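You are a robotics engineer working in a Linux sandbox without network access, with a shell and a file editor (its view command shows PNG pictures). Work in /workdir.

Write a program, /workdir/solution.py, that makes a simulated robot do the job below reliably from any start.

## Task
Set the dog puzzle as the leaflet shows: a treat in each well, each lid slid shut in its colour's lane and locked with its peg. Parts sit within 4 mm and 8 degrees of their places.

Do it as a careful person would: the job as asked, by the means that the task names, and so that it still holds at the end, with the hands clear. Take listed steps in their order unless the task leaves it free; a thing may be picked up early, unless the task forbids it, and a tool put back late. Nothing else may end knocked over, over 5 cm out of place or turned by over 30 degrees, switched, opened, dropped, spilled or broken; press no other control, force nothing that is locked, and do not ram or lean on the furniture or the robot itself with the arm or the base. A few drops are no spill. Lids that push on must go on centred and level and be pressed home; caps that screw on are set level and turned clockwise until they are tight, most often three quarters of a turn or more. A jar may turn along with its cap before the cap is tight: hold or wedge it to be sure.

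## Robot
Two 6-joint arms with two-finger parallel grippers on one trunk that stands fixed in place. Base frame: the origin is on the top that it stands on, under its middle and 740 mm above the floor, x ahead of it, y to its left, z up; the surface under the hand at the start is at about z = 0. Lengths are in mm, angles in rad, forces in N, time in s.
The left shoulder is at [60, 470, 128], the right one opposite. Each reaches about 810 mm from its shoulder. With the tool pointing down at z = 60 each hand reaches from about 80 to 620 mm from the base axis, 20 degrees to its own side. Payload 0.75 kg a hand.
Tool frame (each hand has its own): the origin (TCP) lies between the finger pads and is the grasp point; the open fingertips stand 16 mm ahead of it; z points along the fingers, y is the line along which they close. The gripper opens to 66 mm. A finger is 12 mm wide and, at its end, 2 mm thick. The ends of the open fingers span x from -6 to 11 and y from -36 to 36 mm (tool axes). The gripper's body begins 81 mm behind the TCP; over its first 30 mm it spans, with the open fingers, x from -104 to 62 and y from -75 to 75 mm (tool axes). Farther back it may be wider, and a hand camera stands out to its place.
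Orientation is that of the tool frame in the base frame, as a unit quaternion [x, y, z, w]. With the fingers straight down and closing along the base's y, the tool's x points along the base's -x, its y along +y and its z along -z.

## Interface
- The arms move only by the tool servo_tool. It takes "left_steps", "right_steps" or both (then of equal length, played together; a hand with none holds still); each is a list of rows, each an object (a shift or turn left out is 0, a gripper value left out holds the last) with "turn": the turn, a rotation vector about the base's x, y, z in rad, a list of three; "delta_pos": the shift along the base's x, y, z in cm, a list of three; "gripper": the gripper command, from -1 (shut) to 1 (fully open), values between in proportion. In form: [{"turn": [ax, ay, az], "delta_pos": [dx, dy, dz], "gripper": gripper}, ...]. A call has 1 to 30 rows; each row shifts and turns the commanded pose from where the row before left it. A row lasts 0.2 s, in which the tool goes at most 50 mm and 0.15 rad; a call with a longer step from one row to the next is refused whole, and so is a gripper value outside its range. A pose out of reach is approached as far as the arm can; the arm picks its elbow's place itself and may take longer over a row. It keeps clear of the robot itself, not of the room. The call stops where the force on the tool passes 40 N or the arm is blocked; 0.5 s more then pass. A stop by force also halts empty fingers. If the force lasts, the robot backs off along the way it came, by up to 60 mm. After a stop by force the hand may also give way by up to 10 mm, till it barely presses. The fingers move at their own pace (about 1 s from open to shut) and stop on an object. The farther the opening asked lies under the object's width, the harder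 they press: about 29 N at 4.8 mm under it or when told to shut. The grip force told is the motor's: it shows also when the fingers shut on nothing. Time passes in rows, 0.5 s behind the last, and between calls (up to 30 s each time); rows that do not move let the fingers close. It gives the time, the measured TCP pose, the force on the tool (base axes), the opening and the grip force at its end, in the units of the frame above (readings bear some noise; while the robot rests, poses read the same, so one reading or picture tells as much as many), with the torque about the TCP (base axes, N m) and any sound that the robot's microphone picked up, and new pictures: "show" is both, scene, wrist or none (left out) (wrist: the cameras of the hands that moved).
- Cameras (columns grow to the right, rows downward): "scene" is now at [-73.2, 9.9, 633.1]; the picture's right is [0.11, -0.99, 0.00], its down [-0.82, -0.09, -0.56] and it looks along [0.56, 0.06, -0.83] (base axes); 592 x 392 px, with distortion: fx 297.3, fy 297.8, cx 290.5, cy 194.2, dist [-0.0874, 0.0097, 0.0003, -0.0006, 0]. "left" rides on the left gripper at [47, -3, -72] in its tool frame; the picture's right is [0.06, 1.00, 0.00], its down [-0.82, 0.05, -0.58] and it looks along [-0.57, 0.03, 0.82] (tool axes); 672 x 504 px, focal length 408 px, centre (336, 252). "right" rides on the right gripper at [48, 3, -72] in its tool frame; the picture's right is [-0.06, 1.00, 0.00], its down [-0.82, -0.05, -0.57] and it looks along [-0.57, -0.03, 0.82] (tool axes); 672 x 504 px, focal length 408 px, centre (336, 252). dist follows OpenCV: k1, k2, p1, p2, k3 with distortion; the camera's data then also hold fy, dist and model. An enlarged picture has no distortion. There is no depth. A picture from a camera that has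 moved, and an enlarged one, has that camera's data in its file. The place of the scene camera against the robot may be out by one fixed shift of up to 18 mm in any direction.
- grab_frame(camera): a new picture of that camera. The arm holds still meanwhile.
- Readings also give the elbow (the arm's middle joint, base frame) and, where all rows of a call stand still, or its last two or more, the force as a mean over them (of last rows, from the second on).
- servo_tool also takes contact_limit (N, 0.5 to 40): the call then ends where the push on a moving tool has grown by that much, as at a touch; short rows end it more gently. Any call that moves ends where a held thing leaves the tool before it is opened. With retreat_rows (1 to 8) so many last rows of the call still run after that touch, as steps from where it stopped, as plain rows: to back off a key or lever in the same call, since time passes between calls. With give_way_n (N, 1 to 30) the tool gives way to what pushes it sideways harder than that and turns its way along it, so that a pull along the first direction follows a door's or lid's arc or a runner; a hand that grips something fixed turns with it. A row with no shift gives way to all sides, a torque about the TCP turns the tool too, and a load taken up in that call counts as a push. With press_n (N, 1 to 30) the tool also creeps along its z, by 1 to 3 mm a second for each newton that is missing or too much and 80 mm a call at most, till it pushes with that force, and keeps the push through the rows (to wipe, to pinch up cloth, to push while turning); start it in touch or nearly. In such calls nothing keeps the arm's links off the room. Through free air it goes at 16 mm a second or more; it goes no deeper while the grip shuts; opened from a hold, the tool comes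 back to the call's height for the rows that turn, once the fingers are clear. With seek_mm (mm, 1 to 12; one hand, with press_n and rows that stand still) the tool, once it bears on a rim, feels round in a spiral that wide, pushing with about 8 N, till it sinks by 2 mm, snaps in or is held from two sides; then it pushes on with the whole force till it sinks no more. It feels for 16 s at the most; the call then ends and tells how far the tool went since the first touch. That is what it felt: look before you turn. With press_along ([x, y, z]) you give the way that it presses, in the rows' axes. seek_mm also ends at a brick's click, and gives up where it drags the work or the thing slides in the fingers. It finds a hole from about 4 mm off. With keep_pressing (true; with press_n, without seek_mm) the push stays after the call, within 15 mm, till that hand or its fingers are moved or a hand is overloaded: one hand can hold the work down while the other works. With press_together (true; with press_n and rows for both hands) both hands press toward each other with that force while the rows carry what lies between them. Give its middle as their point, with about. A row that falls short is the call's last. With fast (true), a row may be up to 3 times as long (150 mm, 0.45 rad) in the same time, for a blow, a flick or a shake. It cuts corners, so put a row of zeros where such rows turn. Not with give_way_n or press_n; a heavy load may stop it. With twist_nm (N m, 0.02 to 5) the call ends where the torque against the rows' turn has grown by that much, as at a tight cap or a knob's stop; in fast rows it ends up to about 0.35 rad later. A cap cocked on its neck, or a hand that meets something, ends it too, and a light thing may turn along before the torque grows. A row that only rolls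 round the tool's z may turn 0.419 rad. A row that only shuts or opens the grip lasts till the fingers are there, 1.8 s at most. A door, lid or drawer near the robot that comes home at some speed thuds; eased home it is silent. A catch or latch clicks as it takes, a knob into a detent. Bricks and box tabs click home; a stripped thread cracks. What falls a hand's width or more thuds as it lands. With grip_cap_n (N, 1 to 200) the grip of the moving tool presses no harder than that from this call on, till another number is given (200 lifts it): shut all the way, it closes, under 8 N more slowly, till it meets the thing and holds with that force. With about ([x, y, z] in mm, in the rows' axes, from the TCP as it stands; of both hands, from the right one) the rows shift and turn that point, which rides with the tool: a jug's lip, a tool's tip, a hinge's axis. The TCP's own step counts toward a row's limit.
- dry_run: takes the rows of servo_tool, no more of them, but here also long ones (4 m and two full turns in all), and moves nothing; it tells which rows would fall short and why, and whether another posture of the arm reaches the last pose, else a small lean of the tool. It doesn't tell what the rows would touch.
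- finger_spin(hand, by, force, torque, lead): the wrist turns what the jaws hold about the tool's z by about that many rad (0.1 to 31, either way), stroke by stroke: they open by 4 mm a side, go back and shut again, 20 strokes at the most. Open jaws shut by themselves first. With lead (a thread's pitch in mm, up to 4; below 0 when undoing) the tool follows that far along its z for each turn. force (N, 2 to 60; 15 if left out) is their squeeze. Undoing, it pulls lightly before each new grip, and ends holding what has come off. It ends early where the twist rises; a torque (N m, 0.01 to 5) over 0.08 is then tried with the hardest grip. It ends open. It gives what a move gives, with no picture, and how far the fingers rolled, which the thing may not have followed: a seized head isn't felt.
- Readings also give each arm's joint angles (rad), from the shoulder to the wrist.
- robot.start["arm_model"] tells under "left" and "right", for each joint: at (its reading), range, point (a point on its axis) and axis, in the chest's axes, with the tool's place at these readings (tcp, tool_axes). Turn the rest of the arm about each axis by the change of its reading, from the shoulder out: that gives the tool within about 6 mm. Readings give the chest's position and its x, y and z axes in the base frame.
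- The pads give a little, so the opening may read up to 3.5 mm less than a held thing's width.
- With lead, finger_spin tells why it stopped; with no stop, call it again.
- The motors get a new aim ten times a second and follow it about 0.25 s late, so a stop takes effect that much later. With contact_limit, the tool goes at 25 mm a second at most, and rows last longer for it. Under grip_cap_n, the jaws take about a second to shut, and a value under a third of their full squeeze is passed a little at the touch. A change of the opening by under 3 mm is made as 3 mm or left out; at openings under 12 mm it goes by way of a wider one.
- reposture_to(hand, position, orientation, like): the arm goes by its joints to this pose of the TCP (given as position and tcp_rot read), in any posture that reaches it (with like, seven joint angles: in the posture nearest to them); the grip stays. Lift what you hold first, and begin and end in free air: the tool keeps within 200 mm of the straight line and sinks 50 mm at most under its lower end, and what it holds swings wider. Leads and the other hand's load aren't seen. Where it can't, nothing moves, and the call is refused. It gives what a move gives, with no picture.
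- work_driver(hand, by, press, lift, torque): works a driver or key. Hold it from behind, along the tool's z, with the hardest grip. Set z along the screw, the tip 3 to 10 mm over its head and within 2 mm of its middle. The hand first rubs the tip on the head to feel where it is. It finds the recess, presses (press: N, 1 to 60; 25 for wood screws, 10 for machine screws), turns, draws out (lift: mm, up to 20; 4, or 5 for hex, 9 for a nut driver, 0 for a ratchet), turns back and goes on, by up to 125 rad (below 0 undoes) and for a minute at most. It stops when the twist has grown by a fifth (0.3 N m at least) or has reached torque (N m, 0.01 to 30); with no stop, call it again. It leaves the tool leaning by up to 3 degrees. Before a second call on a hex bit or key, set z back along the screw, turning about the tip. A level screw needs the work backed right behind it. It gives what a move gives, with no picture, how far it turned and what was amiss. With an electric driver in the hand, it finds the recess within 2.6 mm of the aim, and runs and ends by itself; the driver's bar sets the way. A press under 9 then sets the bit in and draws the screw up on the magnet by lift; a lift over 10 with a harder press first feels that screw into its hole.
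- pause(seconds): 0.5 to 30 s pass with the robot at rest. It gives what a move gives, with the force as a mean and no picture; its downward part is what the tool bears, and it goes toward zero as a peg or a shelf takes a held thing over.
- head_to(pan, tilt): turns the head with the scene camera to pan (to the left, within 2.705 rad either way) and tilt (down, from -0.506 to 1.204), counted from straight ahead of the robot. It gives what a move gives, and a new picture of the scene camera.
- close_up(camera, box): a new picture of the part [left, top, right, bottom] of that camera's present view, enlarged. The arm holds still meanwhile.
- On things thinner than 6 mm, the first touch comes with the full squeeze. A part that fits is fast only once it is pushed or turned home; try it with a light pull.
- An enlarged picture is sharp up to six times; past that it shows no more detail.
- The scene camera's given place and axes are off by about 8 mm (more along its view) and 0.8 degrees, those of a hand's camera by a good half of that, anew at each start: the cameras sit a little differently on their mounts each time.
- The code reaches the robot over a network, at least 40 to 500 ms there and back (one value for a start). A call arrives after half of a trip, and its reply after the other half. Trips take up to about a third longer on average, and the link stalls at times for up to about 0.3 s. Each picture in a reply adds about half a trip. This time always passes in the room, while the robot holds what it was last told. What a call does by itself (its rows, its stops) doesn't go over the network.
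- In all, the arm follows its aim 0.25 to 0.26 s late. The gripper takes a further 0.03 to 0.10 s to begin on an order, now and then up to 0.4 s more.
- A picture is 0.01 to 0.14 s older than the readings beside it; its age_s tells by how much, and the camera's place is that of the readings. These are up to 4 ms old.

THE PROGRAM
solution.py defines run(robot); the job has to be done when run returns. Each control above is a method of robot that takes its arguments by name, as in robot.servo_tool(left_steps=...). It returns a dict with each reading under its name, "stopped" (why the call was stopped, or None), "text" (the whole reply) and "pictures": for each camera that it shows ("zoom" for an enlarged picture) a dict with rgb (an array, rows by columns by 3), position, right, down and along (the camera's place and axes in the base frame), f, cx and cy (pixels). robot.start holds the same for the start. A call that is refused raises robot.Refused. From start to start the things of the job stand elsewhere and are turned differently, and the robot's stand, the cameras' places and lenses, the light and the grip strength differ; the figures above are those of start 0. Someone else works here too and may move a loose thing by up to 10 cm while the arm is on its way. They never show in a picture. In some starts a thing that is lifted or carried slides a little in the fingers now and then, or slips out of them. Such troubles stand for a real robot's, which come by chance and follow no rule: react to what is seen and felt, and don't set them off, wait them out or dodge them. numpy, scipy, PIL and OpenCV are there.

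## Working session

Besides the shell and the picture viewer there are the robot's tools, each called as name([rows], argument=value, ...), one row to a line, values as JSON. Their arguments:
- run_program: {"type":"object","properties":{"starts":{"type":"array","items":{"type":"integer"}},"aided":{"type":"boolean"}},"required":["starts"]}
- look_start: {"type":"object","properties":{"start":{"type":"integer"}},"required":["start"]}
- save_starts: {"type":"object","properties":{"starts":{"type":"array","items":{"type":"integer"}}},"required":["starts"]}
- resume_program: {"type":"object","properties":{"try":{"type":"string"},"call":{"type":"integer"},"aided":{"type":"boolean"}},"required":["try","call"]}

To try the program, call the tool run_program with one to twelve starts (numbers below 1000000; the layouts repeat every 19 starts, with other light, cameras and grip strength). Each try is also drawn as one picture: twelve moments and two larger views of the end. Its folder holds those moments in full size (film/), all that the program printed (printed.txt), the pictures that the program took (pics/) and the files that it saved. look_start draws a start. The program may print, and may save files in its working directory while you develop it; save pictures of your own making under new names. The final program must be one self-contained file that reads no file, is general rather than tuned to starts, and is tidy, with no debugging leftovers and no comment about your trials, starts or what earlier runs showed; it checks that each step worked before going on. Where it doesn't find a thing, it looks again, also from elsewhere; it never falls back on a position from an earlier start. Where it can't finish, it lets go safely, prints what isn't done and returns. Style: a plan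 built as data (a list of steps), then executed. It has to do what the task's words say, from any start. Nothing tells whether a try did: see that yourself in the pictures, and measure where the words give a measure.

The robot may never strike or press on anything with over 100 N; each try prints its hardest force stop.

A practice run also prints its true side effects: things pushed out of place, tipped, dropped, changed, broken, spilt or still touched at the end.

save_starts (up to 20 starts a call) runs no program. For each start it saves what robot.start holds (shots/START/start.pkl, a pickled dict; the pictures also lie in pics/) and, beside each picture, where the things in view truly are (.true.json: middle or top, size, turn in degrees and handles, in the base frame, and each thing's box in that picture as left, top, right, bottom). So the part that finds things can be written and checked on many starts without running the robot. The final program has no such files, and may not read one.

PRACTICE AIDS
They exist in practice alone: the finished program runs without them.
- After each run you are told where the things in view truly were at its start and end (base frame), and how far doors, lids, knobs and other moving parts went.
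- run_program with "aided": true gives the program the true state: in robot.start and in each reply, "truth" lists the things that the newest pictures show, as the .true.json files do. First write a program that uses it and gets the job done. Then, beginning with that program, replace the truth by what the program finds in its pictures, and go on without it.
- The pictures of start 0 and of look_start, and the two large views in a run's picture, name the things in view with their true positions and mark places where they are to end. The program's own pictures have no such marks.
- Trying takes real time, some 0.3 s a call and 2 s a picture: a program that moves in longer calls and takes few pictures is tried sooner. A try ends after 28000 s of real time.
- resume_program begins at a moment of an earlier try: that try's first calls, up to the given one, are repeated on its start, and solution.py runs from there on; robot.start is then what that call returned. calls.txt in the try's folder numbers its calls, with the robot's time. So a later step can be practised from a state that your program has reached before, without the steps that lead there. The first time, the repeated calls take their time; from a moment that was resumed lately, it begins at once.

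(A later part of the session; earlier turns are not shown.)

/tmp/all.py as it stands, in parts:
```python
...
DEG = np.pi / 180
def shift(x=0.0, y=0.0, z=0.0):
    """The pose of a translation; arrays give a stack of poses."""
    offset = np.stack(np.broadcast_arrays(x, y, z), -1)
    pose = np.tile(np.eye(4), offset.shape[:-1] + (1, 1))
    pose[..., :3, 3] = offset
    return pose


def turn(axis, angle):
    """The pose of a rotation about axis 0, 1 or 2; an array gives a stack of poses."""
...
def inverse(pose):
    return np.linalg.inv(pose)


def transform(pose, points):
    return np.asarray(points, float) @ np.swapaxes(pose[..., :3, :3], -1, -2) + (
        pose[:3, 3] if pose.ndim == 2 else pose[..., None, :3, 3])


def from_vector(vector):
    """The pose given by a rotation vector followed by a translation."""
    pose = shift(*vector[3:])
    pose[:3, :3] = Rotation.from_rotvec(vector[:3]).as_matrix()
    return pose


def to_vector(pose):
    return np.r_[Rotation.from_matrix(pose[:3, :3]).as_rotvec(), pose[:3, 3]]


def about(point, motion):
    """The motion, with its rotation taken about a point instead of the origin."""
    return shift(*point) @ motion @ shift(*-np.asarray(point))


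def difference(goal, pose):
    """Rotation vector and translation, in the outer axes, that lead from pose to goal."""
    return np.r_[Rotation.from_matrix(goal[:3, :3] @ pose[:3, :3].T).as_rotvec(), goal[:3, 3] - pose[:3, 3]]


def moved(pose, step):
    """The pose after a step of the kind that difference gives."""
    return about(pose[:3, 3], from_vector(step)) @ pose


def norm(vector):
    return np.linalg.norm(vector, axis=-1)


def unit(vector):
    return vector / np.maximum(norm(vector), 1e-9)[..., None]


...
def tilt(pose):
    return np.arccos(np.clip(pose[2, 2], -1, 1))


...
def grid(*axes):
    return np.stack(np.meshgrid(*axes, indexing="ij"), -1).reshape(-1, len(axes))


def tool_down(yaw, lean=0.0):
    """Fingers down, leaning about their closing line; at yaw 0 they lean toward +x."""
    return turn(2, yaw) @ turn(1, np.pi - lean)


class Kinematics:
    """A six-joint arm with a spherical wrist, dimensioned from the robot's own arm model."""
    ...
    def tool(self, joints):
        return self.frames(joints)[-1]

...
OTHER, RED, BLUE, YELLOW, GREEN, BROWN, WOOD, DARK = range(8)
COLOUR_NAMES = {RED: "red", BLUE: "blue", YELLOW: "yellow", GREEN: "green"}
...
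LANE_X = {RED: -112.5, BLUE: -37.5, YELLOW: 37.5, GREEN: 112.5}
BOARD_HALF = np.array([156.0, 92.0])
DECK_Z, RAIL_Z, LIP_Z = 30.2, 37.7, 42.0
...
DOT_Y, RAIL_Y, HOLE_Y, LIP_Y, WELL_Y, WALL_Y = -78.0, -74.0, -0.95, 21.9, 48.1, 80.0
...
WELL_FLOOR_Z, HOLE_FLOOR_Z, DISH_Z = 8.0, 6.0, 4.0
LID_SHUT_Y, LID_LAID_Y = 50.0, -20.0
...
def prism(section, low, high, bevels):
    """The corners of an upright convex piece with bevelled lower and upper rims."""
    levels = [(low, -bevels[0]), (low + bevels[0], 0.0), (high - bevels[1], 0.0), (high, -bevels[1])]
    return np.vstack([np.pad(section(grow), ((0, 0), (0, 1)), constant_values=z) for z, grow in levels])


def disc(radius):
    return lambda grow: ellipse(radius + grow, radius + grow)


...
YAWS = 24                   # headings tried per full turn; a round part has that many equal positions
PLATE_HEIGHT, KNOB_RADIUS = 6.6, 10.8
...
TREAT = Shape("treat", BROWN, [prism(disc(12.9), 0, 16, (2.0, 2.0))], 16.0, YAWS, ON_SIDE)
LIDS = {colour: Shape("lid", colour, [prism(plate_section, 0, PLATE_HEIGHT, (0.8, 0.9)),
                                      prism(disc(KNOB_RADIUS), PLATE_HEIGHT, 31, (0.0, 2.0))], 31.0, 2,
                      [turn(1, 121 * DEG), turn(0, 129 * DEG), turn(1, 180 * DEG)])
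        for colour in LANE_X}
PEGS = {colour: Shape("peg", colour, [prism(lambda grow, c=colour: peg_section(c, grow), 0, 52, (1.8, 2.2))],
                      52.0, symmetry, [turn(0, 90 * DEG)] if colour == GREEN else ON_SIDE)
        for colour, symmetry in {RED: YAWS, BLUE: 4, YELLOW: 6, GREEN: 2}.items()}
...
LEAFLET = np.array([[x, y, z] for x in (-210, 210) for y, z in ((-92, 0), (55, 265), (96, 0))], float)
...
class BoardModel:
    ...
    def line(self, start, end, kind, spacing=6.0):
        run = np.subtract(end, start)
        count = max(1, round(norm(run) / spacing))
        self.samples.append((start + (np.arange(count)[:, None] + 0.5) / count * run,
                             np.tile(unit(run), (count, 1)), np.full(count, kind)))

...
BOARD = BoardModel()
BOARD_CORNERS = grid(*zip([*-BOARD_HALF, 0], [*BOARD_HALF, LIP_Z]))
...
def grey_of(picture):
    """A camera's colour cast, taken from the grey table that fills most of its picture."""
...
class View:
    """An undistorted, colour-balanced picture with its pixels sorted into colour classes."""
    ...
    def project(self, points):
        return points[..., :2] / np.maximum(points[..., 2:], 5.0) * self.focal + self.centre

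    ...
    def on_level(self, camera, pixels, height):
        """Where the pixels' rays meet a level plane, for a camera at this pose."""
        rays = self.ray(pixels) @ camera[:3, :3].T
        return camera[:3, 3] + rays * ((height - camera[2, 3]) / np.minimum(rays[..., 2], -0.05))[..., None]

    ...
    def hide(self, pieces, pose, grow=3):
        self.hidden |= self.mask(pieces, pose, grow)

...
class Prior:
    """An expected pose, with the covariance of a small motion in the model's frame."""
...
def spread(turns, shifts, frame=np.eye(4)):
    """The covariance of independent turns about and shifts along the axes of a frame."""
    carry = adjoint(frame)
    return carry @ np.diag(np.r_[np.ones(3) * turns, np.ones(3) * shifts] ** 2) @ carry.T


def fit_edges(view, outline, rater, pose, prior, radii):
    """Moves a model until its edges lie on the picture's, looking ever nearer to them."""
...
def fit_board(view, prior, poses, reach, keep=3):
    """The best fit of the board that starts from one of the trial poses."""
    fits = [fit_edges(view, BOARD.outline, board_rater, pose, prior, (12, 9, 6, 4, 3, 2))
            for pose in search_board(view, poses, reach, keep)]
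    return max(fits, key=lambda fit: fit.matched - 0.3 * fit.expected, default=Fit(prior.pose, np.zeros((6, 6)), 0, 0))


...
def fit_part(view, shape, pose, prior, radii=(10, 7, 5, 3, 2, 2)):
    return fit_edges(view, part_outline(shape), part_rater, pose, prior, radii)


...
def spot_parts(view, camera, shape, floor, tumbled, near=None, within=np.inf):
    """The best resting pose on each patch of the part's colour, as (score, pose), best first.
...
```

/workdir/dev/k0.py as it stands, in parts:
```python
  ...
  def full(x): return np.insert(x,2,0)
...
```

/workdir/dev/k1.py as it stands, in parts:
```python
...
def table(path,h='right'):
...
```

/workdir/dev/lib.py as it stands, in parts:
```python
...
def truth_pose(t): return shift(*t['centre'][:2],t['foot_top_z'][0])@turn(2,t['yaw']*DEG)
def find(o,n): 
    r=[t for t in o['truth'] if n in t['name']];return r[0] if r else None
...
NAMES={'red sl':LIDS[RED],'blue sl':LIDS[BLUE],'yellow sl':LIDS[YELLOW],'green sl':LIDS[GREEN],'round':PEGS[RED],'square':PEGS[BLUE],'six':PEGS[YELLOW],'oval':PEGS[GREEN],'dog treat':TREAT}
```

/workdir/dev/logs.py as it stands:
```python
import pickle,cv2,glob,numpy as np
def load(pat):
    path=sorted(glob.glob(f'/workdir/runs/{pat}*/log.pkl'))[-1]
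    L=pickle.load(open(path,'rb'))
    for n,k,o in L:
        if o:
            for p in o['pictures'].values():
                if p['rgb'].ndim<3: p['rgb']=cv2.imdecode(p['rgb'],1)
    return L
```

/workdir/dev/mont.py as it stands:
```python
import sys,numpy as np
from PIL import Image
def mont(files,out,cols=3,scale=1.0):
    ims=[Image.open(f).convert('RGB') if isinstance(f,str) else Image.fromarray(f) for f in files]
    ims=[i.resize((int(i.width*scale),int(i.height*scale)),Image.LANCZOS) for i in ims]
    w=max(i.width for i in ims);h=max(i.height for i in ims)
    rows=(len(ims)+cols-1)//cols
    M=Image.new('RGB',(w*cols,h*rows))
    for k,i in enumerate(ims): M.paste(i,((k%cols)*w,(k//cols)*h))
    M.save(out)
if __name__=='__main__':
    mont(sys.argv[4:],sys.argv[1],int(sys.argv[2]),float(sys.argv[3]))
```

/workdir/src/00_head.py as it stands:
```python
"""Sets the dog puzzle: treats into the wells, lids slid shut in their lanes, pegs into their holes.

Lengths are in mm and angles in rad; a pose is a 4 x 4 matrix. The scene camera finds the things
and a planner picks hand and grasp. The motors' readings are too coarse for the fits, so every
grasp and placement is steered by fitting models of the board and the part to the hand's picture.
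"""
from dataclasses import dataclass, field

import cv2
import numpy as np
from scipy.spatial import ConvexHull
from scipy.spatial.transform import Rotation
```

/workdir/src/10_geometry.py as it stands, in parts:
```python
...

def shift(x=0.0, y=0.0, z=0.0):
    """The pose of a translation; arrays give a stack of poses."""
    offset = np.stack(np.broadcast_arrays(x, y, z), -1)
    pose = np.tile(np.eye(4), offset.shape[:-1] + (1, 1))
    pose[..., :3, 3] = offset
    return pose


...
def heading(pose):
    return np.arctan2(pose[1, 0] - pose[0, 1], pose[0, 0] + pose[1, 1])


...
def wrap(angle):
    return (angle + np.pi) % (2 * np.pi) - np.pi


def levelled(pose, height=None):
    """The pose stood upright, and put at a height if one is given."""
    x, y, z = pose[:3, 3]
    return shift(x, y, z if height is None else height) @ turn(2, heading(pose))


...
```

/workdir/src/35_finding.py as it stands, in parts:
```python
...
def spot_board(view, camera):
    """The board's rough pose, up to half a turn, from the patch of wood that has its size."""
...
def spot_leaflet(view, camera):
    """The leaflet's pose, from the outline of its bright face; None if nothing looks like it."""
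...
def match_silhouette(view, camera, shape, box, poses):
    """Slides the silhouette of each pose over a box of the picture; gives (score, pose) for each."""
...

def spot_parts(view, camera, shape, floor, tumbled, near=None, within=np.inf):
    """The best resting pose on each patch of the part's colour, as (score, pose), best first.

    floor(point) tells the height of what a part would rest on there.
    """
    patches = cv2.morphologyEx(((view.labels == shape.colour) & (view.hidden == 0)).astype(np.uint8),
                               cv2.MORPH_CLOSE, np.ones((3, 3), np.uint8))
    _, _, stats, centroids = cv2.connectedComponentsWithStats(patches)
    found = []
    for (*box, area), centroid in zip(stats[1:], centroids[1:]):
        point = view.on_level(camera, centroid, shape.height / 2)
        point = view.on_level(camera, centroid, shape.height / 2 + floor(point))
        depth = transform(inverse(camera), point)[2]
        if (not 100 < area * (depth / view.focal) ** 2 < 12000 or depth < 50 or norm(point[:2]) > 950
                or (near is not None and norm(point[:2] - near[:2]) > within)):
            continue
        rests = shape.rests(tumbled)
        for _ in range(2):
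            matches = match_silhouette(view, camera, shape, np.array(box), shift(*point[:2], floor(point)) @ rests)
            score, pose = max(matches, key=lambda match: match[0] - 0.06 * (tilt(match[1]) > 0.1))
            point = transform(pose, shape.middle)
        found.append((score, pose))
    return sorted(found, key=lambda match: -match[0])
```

View /workdir/dev/m.png

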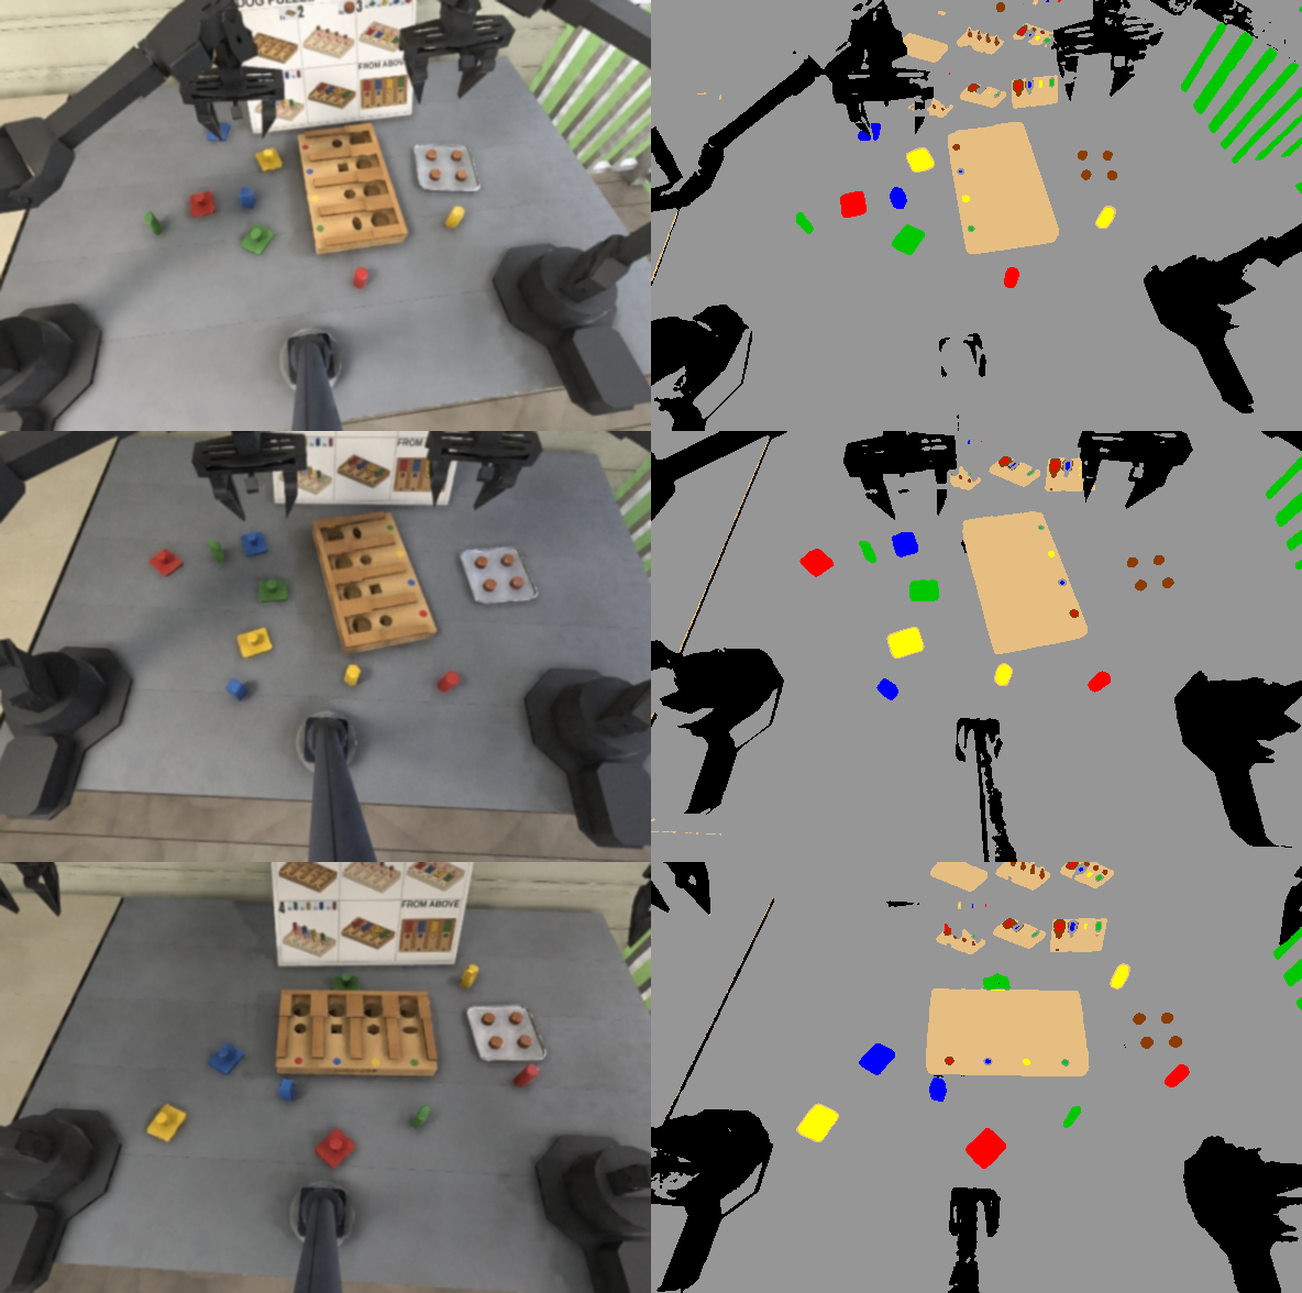

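```bash
cd /workdir; cat > src/40_arm.py <<'E'
# ---------------------------------------------------------------- the arms

WIDE_OPEN = 66.0
PAD = np.array([2.5, 0.0, 12.0])            # where the fingers take hold, in the tool's frame
BACKLASH = np.array([0, 0.011, 0.009, 0, 0, 0])     # how far friction lets a joint trail its command


class Setback(Exception):
    """A step went wrong; it may be tried again after a fresh look."""


def finger_section(opening, side, back):
    """The corners of a finger, some way back from its tip: inner ones first."""
    inner, outer = opening / 2 + 0.097 * back, opening / 2 + 1.65 + 0.44 * back
    low, high = -1.65 - 0.35 * back, 8.4 + 0.2 * back
    return np.array([[x, side * y, 16.05 - back] for y in (inner, outer) for x in (low, high)])


def finger_pieces(opening):
    return [np.vstack([finger_section(opening, side, back) for back in (0, 72)]) for side in (1, -1)]


def fit_fingers(view, eye, opening):
    """Fits the fingers' silhouette, which tells how the camera sits on the hand."""
    points, tangents = [], []
    for side in (1, -1):
        tip, stem = finger_section(opening, side, 0), finger_section(opening, side, 30)
        path = np.array([stem[3], tip[3], tip[1], tip[0], stem[0]])[::side]
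        for start, end in zip(path, path[1:]):
            count = int(min(20, norm(end - start) + 1))
            points.append(np.linspace(start, end, count + 2)[1:-1])
            tangents.append(np.tile(unit(end - start), (count, 1)))
    outline = np.vstack(points), np.vstack(tangents), np.full(sum(map(len, points)), DARK)

    def rate(steps, inner, outer):
        return np.isin(inner, (DARK, OTHER)) & (outer != DARK) & (steps.sum(2) > 0)

    prior = Prior(inverse(eye), spread(0.4 * DEG, 5.0, eye))
    return fit_edges(view, lambda *_: outline, lambda _: rate, prior.pose, prior, (45, 30, 20, 12, 7, 4, 3, 2))


def small_pose(vector):
    """The pose given by three turns in degrees and three shifts."""
    return from_vector(np.r_[vector[:3] * DEG, vector[3:]])


class Arm:
    """One arm with its gripper and camera. Poses are true ones unless they are called read."""

    def __init__(self, robot, side):
        self.robot, self.side, self.reply = robot, side, robot.start
        self.kinematics = Kinematics(robot.start["arm_model"][side], robot.start["chest position"])
        self.grey = grey_of(robot.start["pictures"][side])
        self.eye = inverse(self.read) @ View(robot.start["pictures"][side], self.grey).read
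        self.errors = np.zeros(18)          # of the joints' zeros, the arm's stand and its hand
        self.aim = self.read
        self.slack = np.zeros(6)
        self.home = shift(*self.kinematics.shoulder * [1, 0.96, 0] + [270, 0, 260]) @ tool_down(0)

    @property
    def read(self):
        pose = shift(*self.reply[f"{self.side}_position"])
        pose[:3, :3] = Rotation.from_quat(self.reply[f"{self.side}_tcp_rot"]).as_matrix()
        return pose

    @property
    def opening(self):
        return self.reply[f"{self.side}_gripper_width"]

    @property
    def pose(self):
        return self.true_pose(self.kinematics.joints(self.read), self.errors)

    @property
    def camera(self):
        return self.pose @ self.eye

    def true_pose(self, joints, errors):
        return small_pose(errors[6:12]) @ self.kinematics.tool(joints + errors[:6] * DEG) @ small_pose(errors[12:])

    def joints_for(self, pose):
        """The joint readings that put the tool at a true pose."""
        ideal = inverse(small_pose(self.errors[6:12])) @ pose @ inverse(small_pose(self.errors[12:]))
        return self.kinematics.joints(ideal) - self.errors[:6] * DEG

    def look(self):
        view = View(self.robot.grab_frame(camera=self.side)["pictures"][self.side], self.grey)
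        view.hide(finger_pieces(self.opening), inverse(self.eye), 4)
        return view

    def find_fingers(self):
        """Measures the camera's colour cast and its place on the hand; tells whether that worked."""
        picture = self.robot.grab_frame(camera=self.side)["pictures"][self.side]
        self.grey = grey_of(picture)
        fit = fit_fingers(View(picture, self.grey), self.eye, self.opening)
        if fit.share > 0.6:
            self.eye = inverse(fit.pose)
        return fit.share > 0.6

    def rows(self, path):
        """The rows that lead the command along a path of read poses."""
        steps = [difference(after, before) for before, after in zip([self.aim, *path], path)]
        counts = [int(max(norm(step[:3]) / 0.145, norm(step[3:]) / 45)) + 1 for step in steps]
        return [{"turn": (step[:3] / count).tolist(), "delta_pos": (step[3:] / count / 10).tolist()}
                for step, count in zip(steps, counts) for _ in range(count)]

    def play(self, path, opening=None, **options):
        rows = self.rows(path)
        if opening is not None:
            rows[0]["gripper"] = float(np.clip(2 * opening / WIDE_OPEN - 1, -1, 1))
        for first in range(0, len(rows), 30):
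            self.reply = self.robot.servo_tool(**{f"{self.side}_steps": rows[first:first + 30]}, **options)
            if self.reply["stopped"]:
                self.aim, self.slack = self.read, np.zeros(6)
                raise Setback(f"the {self.side} arm stopped: {self.reply['stopped']}")
        self.aim = path[-1]

    def reaches(self, poses):
        """Asks the robot itself whether it can go through these poses."""
        path = self.route([self.joints_for(pose) for pose in poses], 0.3)
        rows = [{"turn": step[:3].tolist(), "delta_pos": (step[3:] / 10).tolist()}
                for step in map(difference, path, [self.aim, *path])]
        try:
            return "would fall short" not in self.robot.dry_run(**{f"{self.side}_steps": rows[:30]})["text"]
        except self.robot.Refused:
            return False

    def route(self, stations, pace=0.06):
        """Read poses that lead through these joint angles, easing in and out and never sagging."""
        path, start = [], self.kinematics.joints(self.aim)
        for end in stations:
            count = int(1.3 * (np.abs(end - start) * [1, 1, 0.7, 0.6, 0.6, 0.45]).max() / pace) + 2
            even = np.arange(count + 1) / count
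            done = even - 0.6 * np.sin(2 * np.pi * even) / (2 * np.pi)
            poses = self.kinematics.tool(start + done[:, None] * (end - start))
            poses[:, 2, 3] = np.maximum(poses[:, 2, 3], np.interp(done, [0, 1], poses[[0, -1], 2, 3]))
            path, start = path + list(poses[1:]), end
        return path

    def follow(self, path, opening=None):
        joints = self.kinematics.joints(np.array([self.aim, *path]))
        self.play(path, opening)
        self.slack = BACKLASH * np.clip((joints[-1] - joints[-min(5, len(joints))]) / 0.02, -1, 1)

    def grip(self, opening, force=None):
        self.play([self.aim], opening, **({"grip_cap_n": force} if force else {}))

    def nudge(self, goal, tip, pace, opening=None):
        """Shifts the command by what the tip, a point of the tool, lacks of its goal.

        The big joints stick, so small sideways errors are taken out by leaning the wrist.
        """
        wrist = -self.kinematics.hand * Z
        aside = (transform(goal, wrist) - transform(self.pose, wrist)) * [1, 1, 0]
        if norm(aside) < 3.0:
            lever = goal[:3, :3] @ (tip - wrist)
            goal = about(transform(goal, tip), from_vector(np.r_[np.cross(lever, aside) / (lever @ lever), 0, 0, 0])) @ goal
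        joints, now = self.joints_for(goal), self.kinematics.joints(self.read)
        if norm(transform(goal, wrist) - transform(self.pose, wrist)) > 6.0:
            slack = np.where(np.abs(joints - now) > 0.006, BACKLASH * np.sign(joints - now), self.slack)
            joints, self.slack = joints + slack - self.slack, slack
        step = difference(self.kinematics.tool(joints), self.read)
        count = int(max(norm(step[3:]) / pace, norm(step[:3]) / 0.05)) + 1
        self.play([moved(self.aim, step * (row + 1) / count) for row in range(count)], opening)

    def lack(self, goal, tip=PAD):
        return transform(goal, tip) - transform(self.pose, tip)

    def glide(self, goal, tip=PAD, way=-Z, stride=25.0, within=(1.0, 2.5), opening=None):
        """Goes along a line to the goal in strides, keeping the tip on that line.

        within holds the errors allowed across and along the line. It ends early where something
        bars the way, and takes the push off again. Gives what is left of the way.
        """
        barred, spare = 0.0, 6
        for _ in range(40):
            lack = self.lack(goal, tip)
            ahead = lack @ way
            aside = lack - ahead * way
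            arrived = abs(ahead) < within[1]
            spare -= arrived
            turned = norm(difference(goal, self.pose)[:3]) < 1.6 * DEG
            if arrived and opening is None and (spare < 0 or (turned and norm(aside * [1, 1, 0.3]) < within[0])):
                break
            advance = 0.0 if arrived else np.clip(ahead, -stride, min(stride, max(0.65 * ahead, 8.0)))
            self.nudge(shift(*(advance - ahead) * way) @ goal, tip, max(2.0, stride / 4), opening)
            opening = None
            gained = ahead - self.lack(goal, tip) @ way
            barred = barred + advance - gained if advance > 0 and gained < 0.3 * advance else 0.0
            if barred > 13.0:
                self.play([shift(*-barred * way) @ self.aim])
                return ahead - gained
        return self.lack(goal, tip) @ way

    def rise(self, height, opening=None):
        """Goes straight up by about that much."""
        if height > 3:
            self.nudge(shift(z=height) @ self.pose, PAD, 10.0, opening)


@dataclass
class Sighting:
    """The board as a hand's camera saw it at some joint readings."""
    arm: Arm
    joints: np.ndarray
    fit: Fit

    def misfit(self, errors, board):
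        """How far a guess of the arm's errors and the board's pose is off, in standard deviations."""
        camera = self.arm.true_pose(self.joints, errors) @ self.arm.eye
        covariance = (np.linalg.inv(self.fit.information + 1e-6 * np.eye(6))
                      + spread(0.12 * DEG, 0.4, inverse(self.fit.pose)))
        return np.linalg.solve(np.linalg.cholesky(covariance), to_vector(inverse(camera @ self.fit.pose) @ board))


def calibrate(arms, sightings, board):
    """Sets the arms' errors so that all sightings show one level board; gives its pose."""
    expected = np.r_[1.2, 1.2, 1.2, 4, 4, 4, 0.15, 0.15, 0.3, 1, 1, 0.7, 0.3, 0.3, 0.3, 0.5, 0.5, 0.5]
    expected = np.r_[np.tile(expected, len(arms)), 15, 15, 1.5]

    def unpack(values):
        return dict(zip(arms, values[:-3].reshape(-1, 18))), board @ shift(*values[-3:-1]) @ turn(2, values[-1] * DEG)

    def misfits(values):
        errors, pose = unpack(values)
        return np.concatenate([sighting.misfit(errors[sighting.arm], pose) for sighting in sightings] + [values / expected])

    start = np.r_[np.concatenate([arm.errors for arm in arms]), 0, 0, 0]
    errors, pose = unpack(least_squares(misfits, start, x_scale=expected, ftol=1e-4).x)
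    for arm in arms:
        arm.errors = errors[arm]
    return pose


E
cat > src/50_planner.py <<'E'
# ---------------------------------------------------------------- planning

CLEAR_Z = 80.0              # a hand and its load travel at least this high over the table
LONGEST_SPAN = 588.0        # from shoulder to wrist
LEANS = np.arange(-60, 61, 10) * DEG
GRIP_HEIGHT = {"treat": 12.0, "lid": 17.0, "peg": 40.0}
FACES = np.array([[np.cos(yaw) * np.cos(rise), np.sin(yaw) * np.cos(rise), np.sin(rise)]
                  for yaw, rise in grid(np.arange(8) * 45, [0, 29]) * DEG] + [Z, -Z])
# Balls (x, y, z, radius) that cover the gripper's body, its cameras and the wrist, in the tool's frame.
HAND_BALLS = np.array([[0, y, -100, 27] for y in (-54, -27, 0, 27, 54)]
                      + [[-45, 0, -105, 28], [-80, -10, -106, 28], [-80, 10, -106, 28], [44, 0, -82, 21],
                         [0, 0, -140, 45], [0, 0, -190, 42]], float)


def solid(corners, pose, margin):
    """The faces (normal, offset) of a convex body round the corners, grown by a margin."""
    normals = FACES @ pose[:3, :3].T
    return np.c_[normals, (transform(pose, corners) @ normals.T).max(0) + margin]


def hand_balls(opening):
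    balls = [HAND_BALLS]
    for side in (1, -1):
        for back in (0, 5, 11, 18, 26, 36, 48, 62):
            corners = finger_section(opening, side, back)
            points = corners if back < 20 else np.vstack([corners, corners[2:].mean(0)])
            balls.append(np.c_[points, np.full(len(points), 0.04 * back)])
    return np.vstack(balls)


def clearance(tools, balls, solids):
    """For each tool pose, the least distance of balls that ride on the tool from the table and the solids."""
    centres = transform(tools, balls[:, :3])
    gaps = centres[..., 2].copy()
    for faces in solids:
        near = (tools[..., :3, 3] @ faces[:, :3].T - faces[:, 3]).max(-1) < 240
        gaps[near] = np.minimum(gaps[near], (centres[near] @ faces[:, :3].T - faces[:, 3]).max(-1))
    return (gaps - balls[:, 3]).min(-1)


def posture_cost(arm, tools):
    """Grows as the arm nears the end of its reach or of a joint's range; infinite beyond."""
    kinematics = arm.kinematics
    joints = arm.joints_for(tools)
    span = np.maximum(kinematics.span(tools), kinematics.span(kinematics.tool(joints)))
    room = np.minimum(joints - kinematics.limits[:, 0], kinematics.limits[:, 1] - joints).min(-1)
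    room = np.minimum(room - 0.2, joints[..., 4] - 0.3)
    cost = (np.maximum(span - 545, 0) / 25) ** 2 + np.exp(-np.maximum(room, 0) / 0.1) + np.abs(joints[..., 3])
    return np.where((span < LONGEST_SPAN) & (room > 0), cost, np.inf)


def work_cost(arm, tools, lift, opening, solids):
    """What it costs to come straight down to each tool pose from lift above it."""
    cost = posture_cost(arm, tools) + posture_cost(arm, shift(z=lift) @ tools)
    cost += 4 * np.arccos(np.clip(-tools[..., 2, 2], -1, 1)) ** 2
    usable = np.isfinite(cost)
    gaps = np.min([clearance(shift(z=z) @ tools[usable], hand_balls(opening), solids) for z in (0, lift / 3, lift)], 0)
    cost[usable] += np.where(gaps > 0, 3 * np.exp(-np.abs(gaps) / 3), np.inf)
    return cost


def blindness(arm, tools, board):
    """Grows as less of the board lies in the open upper part of the hand's picture."""
    points = transform(inverse(tools @ arm.eye) @ board, BOARD.points[::6])
    seen = (np.abs(points[..., 0]) < 0.8 * points[..., 2]) & (np.abs(points[..., 1] + 0.28 * points[..., 2]) < 0.32 * points[..., 2])
    return 3 * np.exp(-seen.mean(-1) / 0.1)


def holds(height):
    """The tool's poses in a part's frame, by yaw and lean, with the pads on its axis at a height."""
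    yaws = np.arange(YAWS) * 2 * np.pi / YAWS
    return shift(z=height) @ tool_down(yaws[:, None], LEANS) @ shift(*-PAD)


def grip_width(shape, hold):
    """The part's width between the fingers."""
    return np.ptp(hold[..., :3, 1] @ shape.pieces[-1].T, axis=-1)


def lift_over(pose):
    """How far a part at this pose, or a hand that takes it, rises to travel."""
    return max(CLEAR_Z - pose[2, 3], 45.0)


def pick_costs(arm, shape, pose, solids):
    """The cost of each hold on a part that rests at pose."""
    options = holds(GRIP_HEIGHT[shape.kind])
    tools, widths = pose @ options, grip_width(shape, options)
    usable = np.abs(tools[..., 2, 1]) < 0.2
    if tilt(pose) < 45 * DEG:
        usable &= widths < widths.min() + 0.3
    costs = np.full(widths.shape, np.inf)
    if usable.any():
        costs[usable] = work_cost(arm, tools[usable], lift_over(pose), widths[usable].max() + 14, solids)
    return costs


def put_costs(arm, shape, pose, solids):
    """The cost of setting a part down at pose with each hold."""
    options = holds(GRIP_HEIGHT[shape.kind])
    return work_cost(arm, pose @ options, lift_over(pose), grip_width(shape, options).min() + 6, solids)


@dataclass
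class Carry:
    """A way to move a part: with which arm and hold, and at which of its equal positions it ends."""
    cost: float
    arm: Arm
    hold: np.ndarray
    spin: np.ndarray


def carries(arm, shape, picks, puts, symmetry):
    """The ways to join a pick and a put that share their hold, cheapest first."""
    spins = np.arange(symmetry) * (YAWS // symmetry)
    totals = np.array([picks + np.roll(puts, -spin, 0) for spin in spins])
    options = holds(GRIP_HEIGHT[shape.kind])
    best = zip(*np.unravel_index(np.argsort(totals, axis=None)[:60], totals.shape))
    return [Carry(totals[k, i, j], arm, options[i, j], turn(2, spins[k] * 2 * np.pi / YAWS))
            for k, i, j in best if np.isfinite(totals[k, i, j])]


def viewpoints(arm, spots, distance, solids, margin):
    """Tool poses from which the hand's camera looks at one of the spots."""
    leans = np.array([-20, -5, 10, 25]) * DEG
    turns = tool_down(np.arange(YAWS)[:, None] * 2 * np.pi / YAWS, leans).reshape(-1, 4, 4)
    focus = transform(arm.eye, distance * unit(np.array([0, -0.15, 1])))
    tools = np.concatenate([shift(*spot) @ turns @ shift(*-focus) for spot in spots])
    tools = tools[posture_cost(arm, tools) < 2.5]
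    return tools[clearance(tools, hand_balls(WIDE_OPEN), solids) > margin]


def far_apart(arm, tools, count):
    """Some of the tool poses, each as unlike those before it in posture as can be."""
    joints = arm.joints_for(tools) * [2, 2, 1.5, 1.5, 1.5, 0.6]
    chosen = [norm(joints - joints.mean(0)).argmin()]
    while len(chosen) < min(count, len(tools)):
        chosen.append(norm(joints[:, None] - joints[chosen]).min(1).argmax())
    return tools[chosen]


def find_route(arm, goal, balls, solids):
    """A path of read poses to the goal: direct if that is free, else by way of the arm drawn in."""
    kinematics = arm.kinematics
    start, end = kinematics.joints(arm.aim), arm.joints_for(goal)
    drawn = kinematics.joints(shift(*kinematics.shoulder + [290, 0, 80]) @ tool_down(0))
    first, last = (np.r_[joints[0], drawn[1:5], joints[5]] for joints in (start, end))
    best = -np.inf, None
    for stations in ([end], [last, end], [first, end], [first, last, end]):
        path = arm.route(stations)
        tools = arm.true_pose(kinematics.joints(np.array([arm.aim, *path])), arm.errors)
        gaps = clearance(tools, balls, solids)
        spare = gaps.min() - min(gaps[0], gaps[-1], 12.0)
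        if spare > -2:
            return path
        best = max(best, (spare, path), key=lambda option: option[0])
    return best[1]


E
sed -i 's/^from scipy.spatial import ConvexHull$/from scipy.optimize import least_squares/' src/00_head.py
cd dev; cat > t.py <<'E'
from lib import *
import pickle
for i in range(19):
    st=pickle.load(open(f'../shots/{i}/start.pkl','rb'))
    class R: start=st
    s=f'{i}'
    for h in('left','right'):
        a=Arm(R,h);f=fit_fingers(View(st['pictures'][h],a.grey),a.eye,a.opening);d=difference(inverse(f.pose),a.eye)
        s+=f' | {f.share:.2f} {d[:3]/DEG} {d[3:]}'
    p=st['pictures']['scene'];v=View(p,grey_of(p));G=[P[:2,3] for sc,P in spot_parts(v,v.read,PEGS[GREEN],lambda p:0,False) if sc>.3 and P[1,3]<-420]
    print(s,[g.round() for g in sorted(G,key=lambda g:-g[1])[:1]])
print(a.kinematics.limits)
ims=[]
for i in (3,10):
    st=pickle.load(open(f'../shots/{i}/start.pkl','rb'));R.start=st;a=Arm(R,'left');v=View(st['pictures']['left'],a.grey);f=fit_fingers(v,a.eye,66);v.hide(finger_pieces(66),f.pose,4)
    im=v.image.clip(0,255).astype(np.uint8);im[v.hidden>0,1]=120;ims.append(im)
mont(ims,'m.png',2,.7)
E
python t.py
```

```text
0 | 1.00 [0.02 0.04 0.05] [-3.2  -1.31 -1.6 ] | 0.87 [-0.22  0.12  0.24] [5.21 5.39 0.67] [array([ 574., -724.])]
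1 | 0.87 [-0.06 -0.21 -0.29] [ 3.62  0.67 -6.99] | 0.97 [-0.07 -0.4   0.41] [-0.31  1.86  2.71] [array([ 567., -555.])]
2 | 0.99 [-0.07  0.27  0.06] [-4.88 -2.17 -0.2 ] | 0.93 [ 0.37 -0.17 -0.45] [-4.74  2.12 -0.62] []
3 | 0.92 [-0.03 -0.02 -0.19] [-1.18  1.67 -3.05] | 0.94 [ 0.35 -0.14 -0.14] [ 4.9  -2.82 -6.83] [array([ 427., -558.])]
4 | 0.96 [-0.05 -0.04  0.3 ] [-0.88  0.71  0.08] | 0.86 [-0.13  0.06  0.22] [ 1.12 -0.45 -1.21] []
5 | 1.00 [-0.13 -0.04 -0.09] [ 6.53  2.97 -8.57] | 1.00 [0.14 0.24 0.26] [-1.11 -0.4   5.48] []
6 | 0.92 [ 0.12  0.25 -0.18] [-3.45 -3.48  1.55] | 0.92 [ 0.02 -0.09  0.07] [-3.38  0.88 -0.49] []
7 | 0.99 [-0.21 -0.17  0.06] [-0.61  0.38  6.23] | 0.89 [-0.14 -0.02  0.28] [ 0.93  2.43 -1.43] [array([ 618., -596.])]
8 | 0.97 [ 0.07  0.1  -0.14] [ 2.21 -2.76  0.36] | 0.87 [-0.07 -0.11 -0.26] [-7.26  1.77  4.47] [array([ 541., -682.])]
9 | 0.97 [ 0.05 -0.22 -0.19] [-5.75 -1.5   4.87] | 0.99 [ 0.12 -0.11  0.01] [-0.3  -0.72  0.9 ] [array([ 438., -718.])]
10 | 0.93 [-0.07 -0.02 -0.36] [ 5.71 -4.04 -2.58] | 0.86 [ 0.17  0.07 -0.19] [-1.99 -3.24  2.27] [array([ 479., -639.])]
11 | 1.00 [ 0.19  0.26 -0.18] [-3.38 -0.77 -1.07] | 0.99 [0.27 0.34 0.12] [ 7.52 -7.43 -3.57] [array([ 522., -693.])]
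12 | 0.90 [0.02 0.08 0.01] [-0.57 -1.95  2.13] | 0.96 [-0.02 -0.07  0.27] [ 6.88  4.31 -7.32] [array([ 387., -569.])]
13 | 0.96 [-0.43 -0.07  0.11] [ 5.77  3.01 -5.12] | 0.97 [ 0.22 -0.15 -0.26] [-1.14 -0.24  7.07] [array([ 544., -700.])]
14 | 0.99 [-0.29  0.12  0.17] [ 1.26  4.48 -1.01] | 0.94 [ 0.12 -0.12  0.17] [ 0.89 -0.95  1.25] []
15 | 1.00 [-0.12 -0.24  0.11] [  3.62   0.73 -16.22] | 0.95 [ 0.33  0.15 -0.14] [2.06 4.5  2.63] [array([ 476., -766.])]
16 | 0.98 [-0.35 -0.09  0.36] [-1.73 -0.52  8.31] | 0.97 [ 0.23 -0.24  0.32] [ 0.45 -4.52 -3.62] [array([ 444., -602.])]
17 | 0.94 [-0.12  0.07  0.03] [ 2.35 -2.92 -3.09] | 0.88 [ 0.06 -0.04  0.07] [-1.41  3.79  1.66] [array([ 544., -696.])]
18 | 1.00 [ 0.11  0.09 -0.47] [ 0.61  2.32 -1.19] | 0.82 [0.01 0.07 0.03] [0.89 3.5  3.44] [array([ 493., -603.])]
[[-3.05  3.05]
 [-1.82  1.22]
 [ 0.03  3.11]
 [-3.05  3.05]
 [-1.83  2.2 ]
 [-3.05  3.05]]
```

View /workdir/dev/m.png

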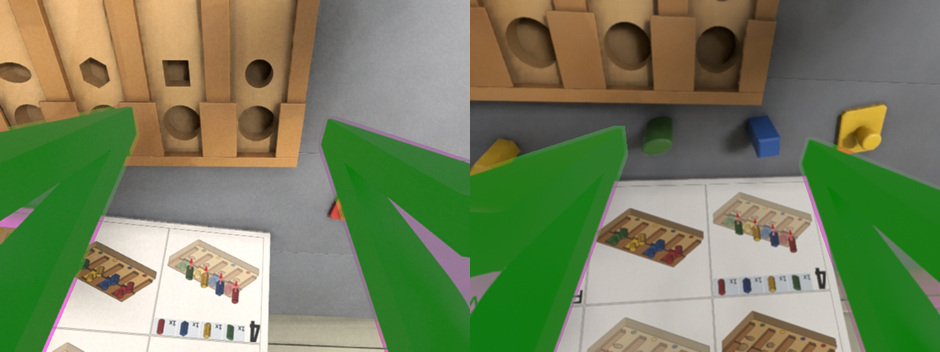

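```bash
cd /workdir; python - <<'E'
p='/workdir/src/35_finding.py';s=open(p).read()
a=s.index('def spot_parts')
s=s[:a]+'''def spot_parts(view, camera, shape, floor, tumbled, near=None, within=np.inf):
    """The best resting pose on each patch of the part's colour, as (score, pose), best first.

    floor(point) tells the height of what a part would rest on there.
    """
    own = ((view.labels == shape.colour) & (view.hidden == 0)).astype(np.uint8)
    _, _, stats, centroids = cv2.connectedComponentsWithStats(cv2.morphologyEx(own, cv2.MORPH_CLOSE, np.ones((3, 3))))
    rests, found = shape.rests(tumbled), []
    for (*box, area), centroid in zip(stats[1:], centroids[1:]):
        options = []
        for level in {floor(view.on_level(camera, centroid, z + shape.height / 2)) for z in (0, DECK_Z)}:
            point = view.on_level(camera, centroid, level + shape.height / 2)
            scale = transform(inverse(camera), point)[2] / view.focal
            if (not 100 < area * scale**2 < 12000 or scale * view.focal < 50 or norm(point[:2]) > 900
                    or (near is not None and norm(point[:2] - near[:2]) > within)):
                continue
            for _ in range(2):
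                matches = match_silhouette(view, camera, shape, np.array(box), shift(*point[:2], level) @ rests)
                score, pose = max(((score - 0.05 * (tilt(pose) > 0.1), pose) for score, pose in matches), key=first)
                point = transform(pose, shape.middle)
            (left, top), (right, bottom) = np.maximum(centroid + np.array([[-45], [45]]) / scale, 0).astype(int)
            crowding = np.clip(own[top:bottom, left:right].sum() / area - 1.3, 0, 1) * (shape.kind != "treat")
            options.append((score - 0.35 * crowding - 0.3 * (abs(floor(point) - level) > 15), pose))
        found += sorted(options, key=first)[-1:]
    return sorted(found, key=first, reverse=True)


def fit_best(view, shape, poses, covariance):
    """The best fit of a part that starts from one of these poses in the camera's frame."""
    fits = [fit_part(view, shape, pose, Prior(pose, covariance)) for pose in poses]
    return max(fits, key=lambda fit: fit.matched - 0.3 * fit.expected)


'''
open(p,'w').write(s)
p='/workdir/src/10_geometry.py';s=open(p).read()
s=s.replace('''def shift(x=0.0''','''def first(pair):
    return pair[0]


def shift(x=0.0''',1)
open(p,'w').write(s)
p='/workdir/src/40_arm.py';s=open(p).read()
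s=s.replace("for first in range(0, len(rows), 30):","for start in range(0, len(rows), 30):").replace("rows[first:first + 30]","rows[start:start + 30]")
s=s.replace('''    def reaches(self, poses):
        """Asks the robot itself whether it can go through these poses."""
        path = self.route([self.joints_for(pose) for pose in poses], 0.3)
''','''    def reaches(self, stations):
        """Asks the robot itself whether it can go through these joint angles."""
        path = self.route(stations, 0.3)
''')
s=s.replace('''    """Sets the arms' errors so that all sightings show one level board; gives its pose."""''','''    """The arms' errors and the level board that explain the sightings best, and the misfit that is left."""''')
a=s.index("    errors, pose = unpack(least_squares")
s=s[:a]+'''    result = least_squares(misfits, start, x_scale=expected, ftol=1e-4)
    return *unpack(result.x), 2 * result.cost


'''
open(p,'w').write(s)
p='/workdir/src/50_planner.py';s=open(p).read()
a=s.index('def find_route')
s=s[:a]+'''def find_route(arm, goal, balls, solids):
    """Joint angles that lead to the goal: directly if that is free, else by way of the arm drawn in."""
    kinematics = arm.kinematics
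    start, end = kinematics.joints(arm.aim), arm.joints_for(goal)
    drawn = kinematics.joints(shift(*kinematics.shoulder + [290, 0, 80]) @ tool_down(0))
    leave, arrive = (np.r_[joints[0], drawn[1:5], joints[5]] for joints in (start, end))
    options = []
    for stations in ([end], [arrive, end], [leave, end], [leave, arrive, end]):
        tools = arm.true_pose(kinematics.joints(np.array([arm.aim, *arm.route(stations)])), arm.errors)
        gaps = clearance(tools, balls, solids)
        options.append((min(gaps.min() - min(gaps[0], gaps[-1], 12.0), -2.0), stations))
    return max(options, key=first)[1]


'''
open(p,'w').write(s)
E
cat > src/60_world.py <<'E'
# ---------------------------------------------------------------- what is where

HEAD_POSES = [(0.08, 1.06), (0.7, 1.05), (-0.6, 1.05), (0.08, 0.85)]


@dataclass(eq=False)
class Part:
    """A part is loose at a pose, set at a seat in the board's frame, held, or not found."""
    shape: Shape
    pose: np.ndarray = None
    seat: np.ndarray = None
    arm: Arm = None
    hold: np.ndarray = None     # the pose of the tool that holds it, in the part's frame


class World:
    """What the cameras have shown of the table, and the moves that keep clear of it."""

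    def __init__(self, robot):
        self.robot = robot
        self.arms = [Arm(robot, side) for side in ("left", "right")]
        self.parts = [Part(shape) for shape in [TREAT] * 4 + [*LIDS.values(), *PEGS.values()]]
        self.grey = grey_of(robot.start["pictures"]["scene"])
        self.head_error = np.eye(4)
        self.board = self.leaflet = self.dish = None
        self.decoys = []            # places where a closer look did not find what the scene camera had suggested

    def pose_of(self, part):
        return part.pose if part.seat is None else self.board @ part.seat

    def load(self):
        return next((part for part in self.parts if part.arm), None)

    def floor(self, point):
        """The height of what a loose part would rest on at a point."""
        x, y, _ = transform(inverse(self.board), point)
        if (np.abs([x, y]) < BOARD_HALF).all():
            return DECK_Z + 4
        return DISH_Z if self.dish is not None and norm(point[:2] - self.dish) < 75 else 0.0

    def solids(self, but=None):
        """All that a hand has to keep clear of."""
        solids = [solid(prism(disc(radius), 0, top, (0, 0)), np.eye(4), 12) for radius, top in ((54, 32), (38, 115), (21, 700))]
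        solids += [solid(prism(disc(radius), 0, top, (0, 0)), shift(*arm.kinematics.shoulder[:2]), 5)
                   for arm in self.arms for radius, top in ((110, 20), (72, 185))]
        if self.leaflet is not None:
            solids.append(solid(LEAFLET, self.leaflet, 14))
        if self.board is not None:
            solids.append(solid(np.minimum(BOARD_CORNERS, [np.inf, np.inf, DECK_Z - 4]), self.board, 2))
            solids += [solid(grid(*box.T), self.board, 1) for box in BOARD.boxes]
        for part in self.parts:
            if part is not but and self.pose_of(part) is not None:
                solids += [solid(piece, self.pose_of(part), 6 if part.seat is None else 2) for piece in part.shape.pieces]
        return solids

    # moves

    def route(self, arm, goal, but=None):
        balls, load = hand_balls(WIDE_OPEN), self.load()
        if load and load.arm is arm:
            balls = np.vstack([balls, np.pad(transform(inverse(load.hold), load.shape.corners[::3]), ((0, 0), (0, 1)))])
        return find_route(arm, goal, balls, self.solids(but))

    def travel(self, arm, goal, opening=None):
        """Takes a hand to a pose in free air, with the other one out of the way."""
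        if goal is not arm.home:
            self.park(but=arm)
        arm.follow(arm.route(self.route(arm, goal)), opening)

    def park(self, but=None):
        for arm in self.arms:
            if arm is not but and norm(arm.lack(arm.home)) > 45:
                self.travel(arm, arm.home)

    # the scene camera

    def scene(self, head_pose):
        self.park()
        view = View(self.robot.head_to(pan=head_pose[0], tilt=head_pose[1])["pictures"]["scene"], self.grey)
        return view, view.read @ self.head_error

    def enlarged(self, view, camera, points):
        pixels = view.project(transform(inverse(camera), points))
        box = np.r_[np.maximum(pixels.min(0) - 14, 0), np.minimum(pixels.max(0) + 14, view.size)]
        return View(self.robot.close_up(camera="scene", box=box.astype(int).tolist())["pictures"]["zoom"], self.grey)

    def sight_board(self, uncertainty):
        """Finds board and leaflet with the scene camera; gives the camera's read pose and the board's pose before it."""
        for head_pose in HEAD_POSES:
            view, camera = self.scene(head_pose)
            leaflet = spot_leaflet(view, camera)
            if leaflet is not None:
                self.leaflet = leaflet
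                view.hide([LEAFLET], inverse(camera) @ leaflet, 1)
            rough = spot_board(view, camera)
            if rough is None:
                continue
            zoom, fits = self.enlarged(view, camera, transform(rough, BOARD_CORNERS)), []
            for pose in inverse(camera) @ rough @ turn(2, np.array([0, np.pi])):
                prior = Prior(pose, spread([uncertainty * DEG] * 2 + [0.1], [30, 30, 15 * uncertainty]))
                fits.append(fit_board(zoom, prior, pose @ turn(2, np.arange(-8, 9, 2) * DEG), 60))
            fit = max(fits, key=lambda fit: fit.matched)
            if fit.share > 0.3:
                return view.read, fit.pose
        raise Setback("the board is not in sight")

    def find_board(self):
        read, seen = self.sight_board(0.3)
        self.board = levelled(read @ self.head_error @ seen, 0)

    def hide_known(self, view, camera, but=None):
        """Masks the leaflet, the coloured dots and the parts whose places are known."""
        sight = inverse(camera)
        if self.leaflet is not None:
            view.hide([LEAFLET], sight @ self.leaflet, 0)
        for part in self.parts:
            if part is not but and self.pose_of(part) is not None and not (part.seat is not None and part.shape is TREAT):
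                view.hide(part.shape.pieces, sight @ self.pose_of(part), 1 + int(view.focal / 150))

    def spot(self, view, camera, missing, tumbled):
        """Gives the missing parts the best of the patches of their colours."""
        self.hide_known(view, camera)
        for colour in {part.shape.colour for part in missing}:
            while wanted := {part.shape: part for part in missing if part.pose is None and part.shape.colour == colour}:
                options = [(score, pose, part) for shape, part in wanted.items()
                           for score, pose in spot_parts(view, camera, shape, self.floor, tumbled)
                           if not any(shape is other and norm(pose[:2, 3] - place) < 25 for other, place in self.decoys)]
                score, pose, part = max(options, key=first, default=(0, None, None))
                if score < 0.3:
                    break
                part.pose = pose
                view.hide(part.shape.pieces, inverse(camera) @ pose, 1 + int(view.focal / 150))

    def find_parts(self, tumbled):
        """Looks for all loose parts with the scene camera, turning the head for those that it misses."""
        loose = [part for part in self.parts if part.seat is None and not part.arm]
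        for part in loose:
            part.pose = None
        for head_pose in HEAD_POSES:
            if missing := [part for part in loose if part.pose is None]:
                self.spot(*self.scene(head_pose), missing, tumbled)
                tumbled = True
        treats = [part.pose for part in loose if part.shape is TREAT and part.pose is not None]
        if self.dish is None and treats:
            self.dish = np.mean(treats, 0)[:2, 3]

    # the hands' cameras

    def search(self, part):
        """Looks for a part from nearer by: over the board first, then all over the table."""
        spots = [transform(self.board, [x, 0, DECK_Z]) for x in (-75, 75)]
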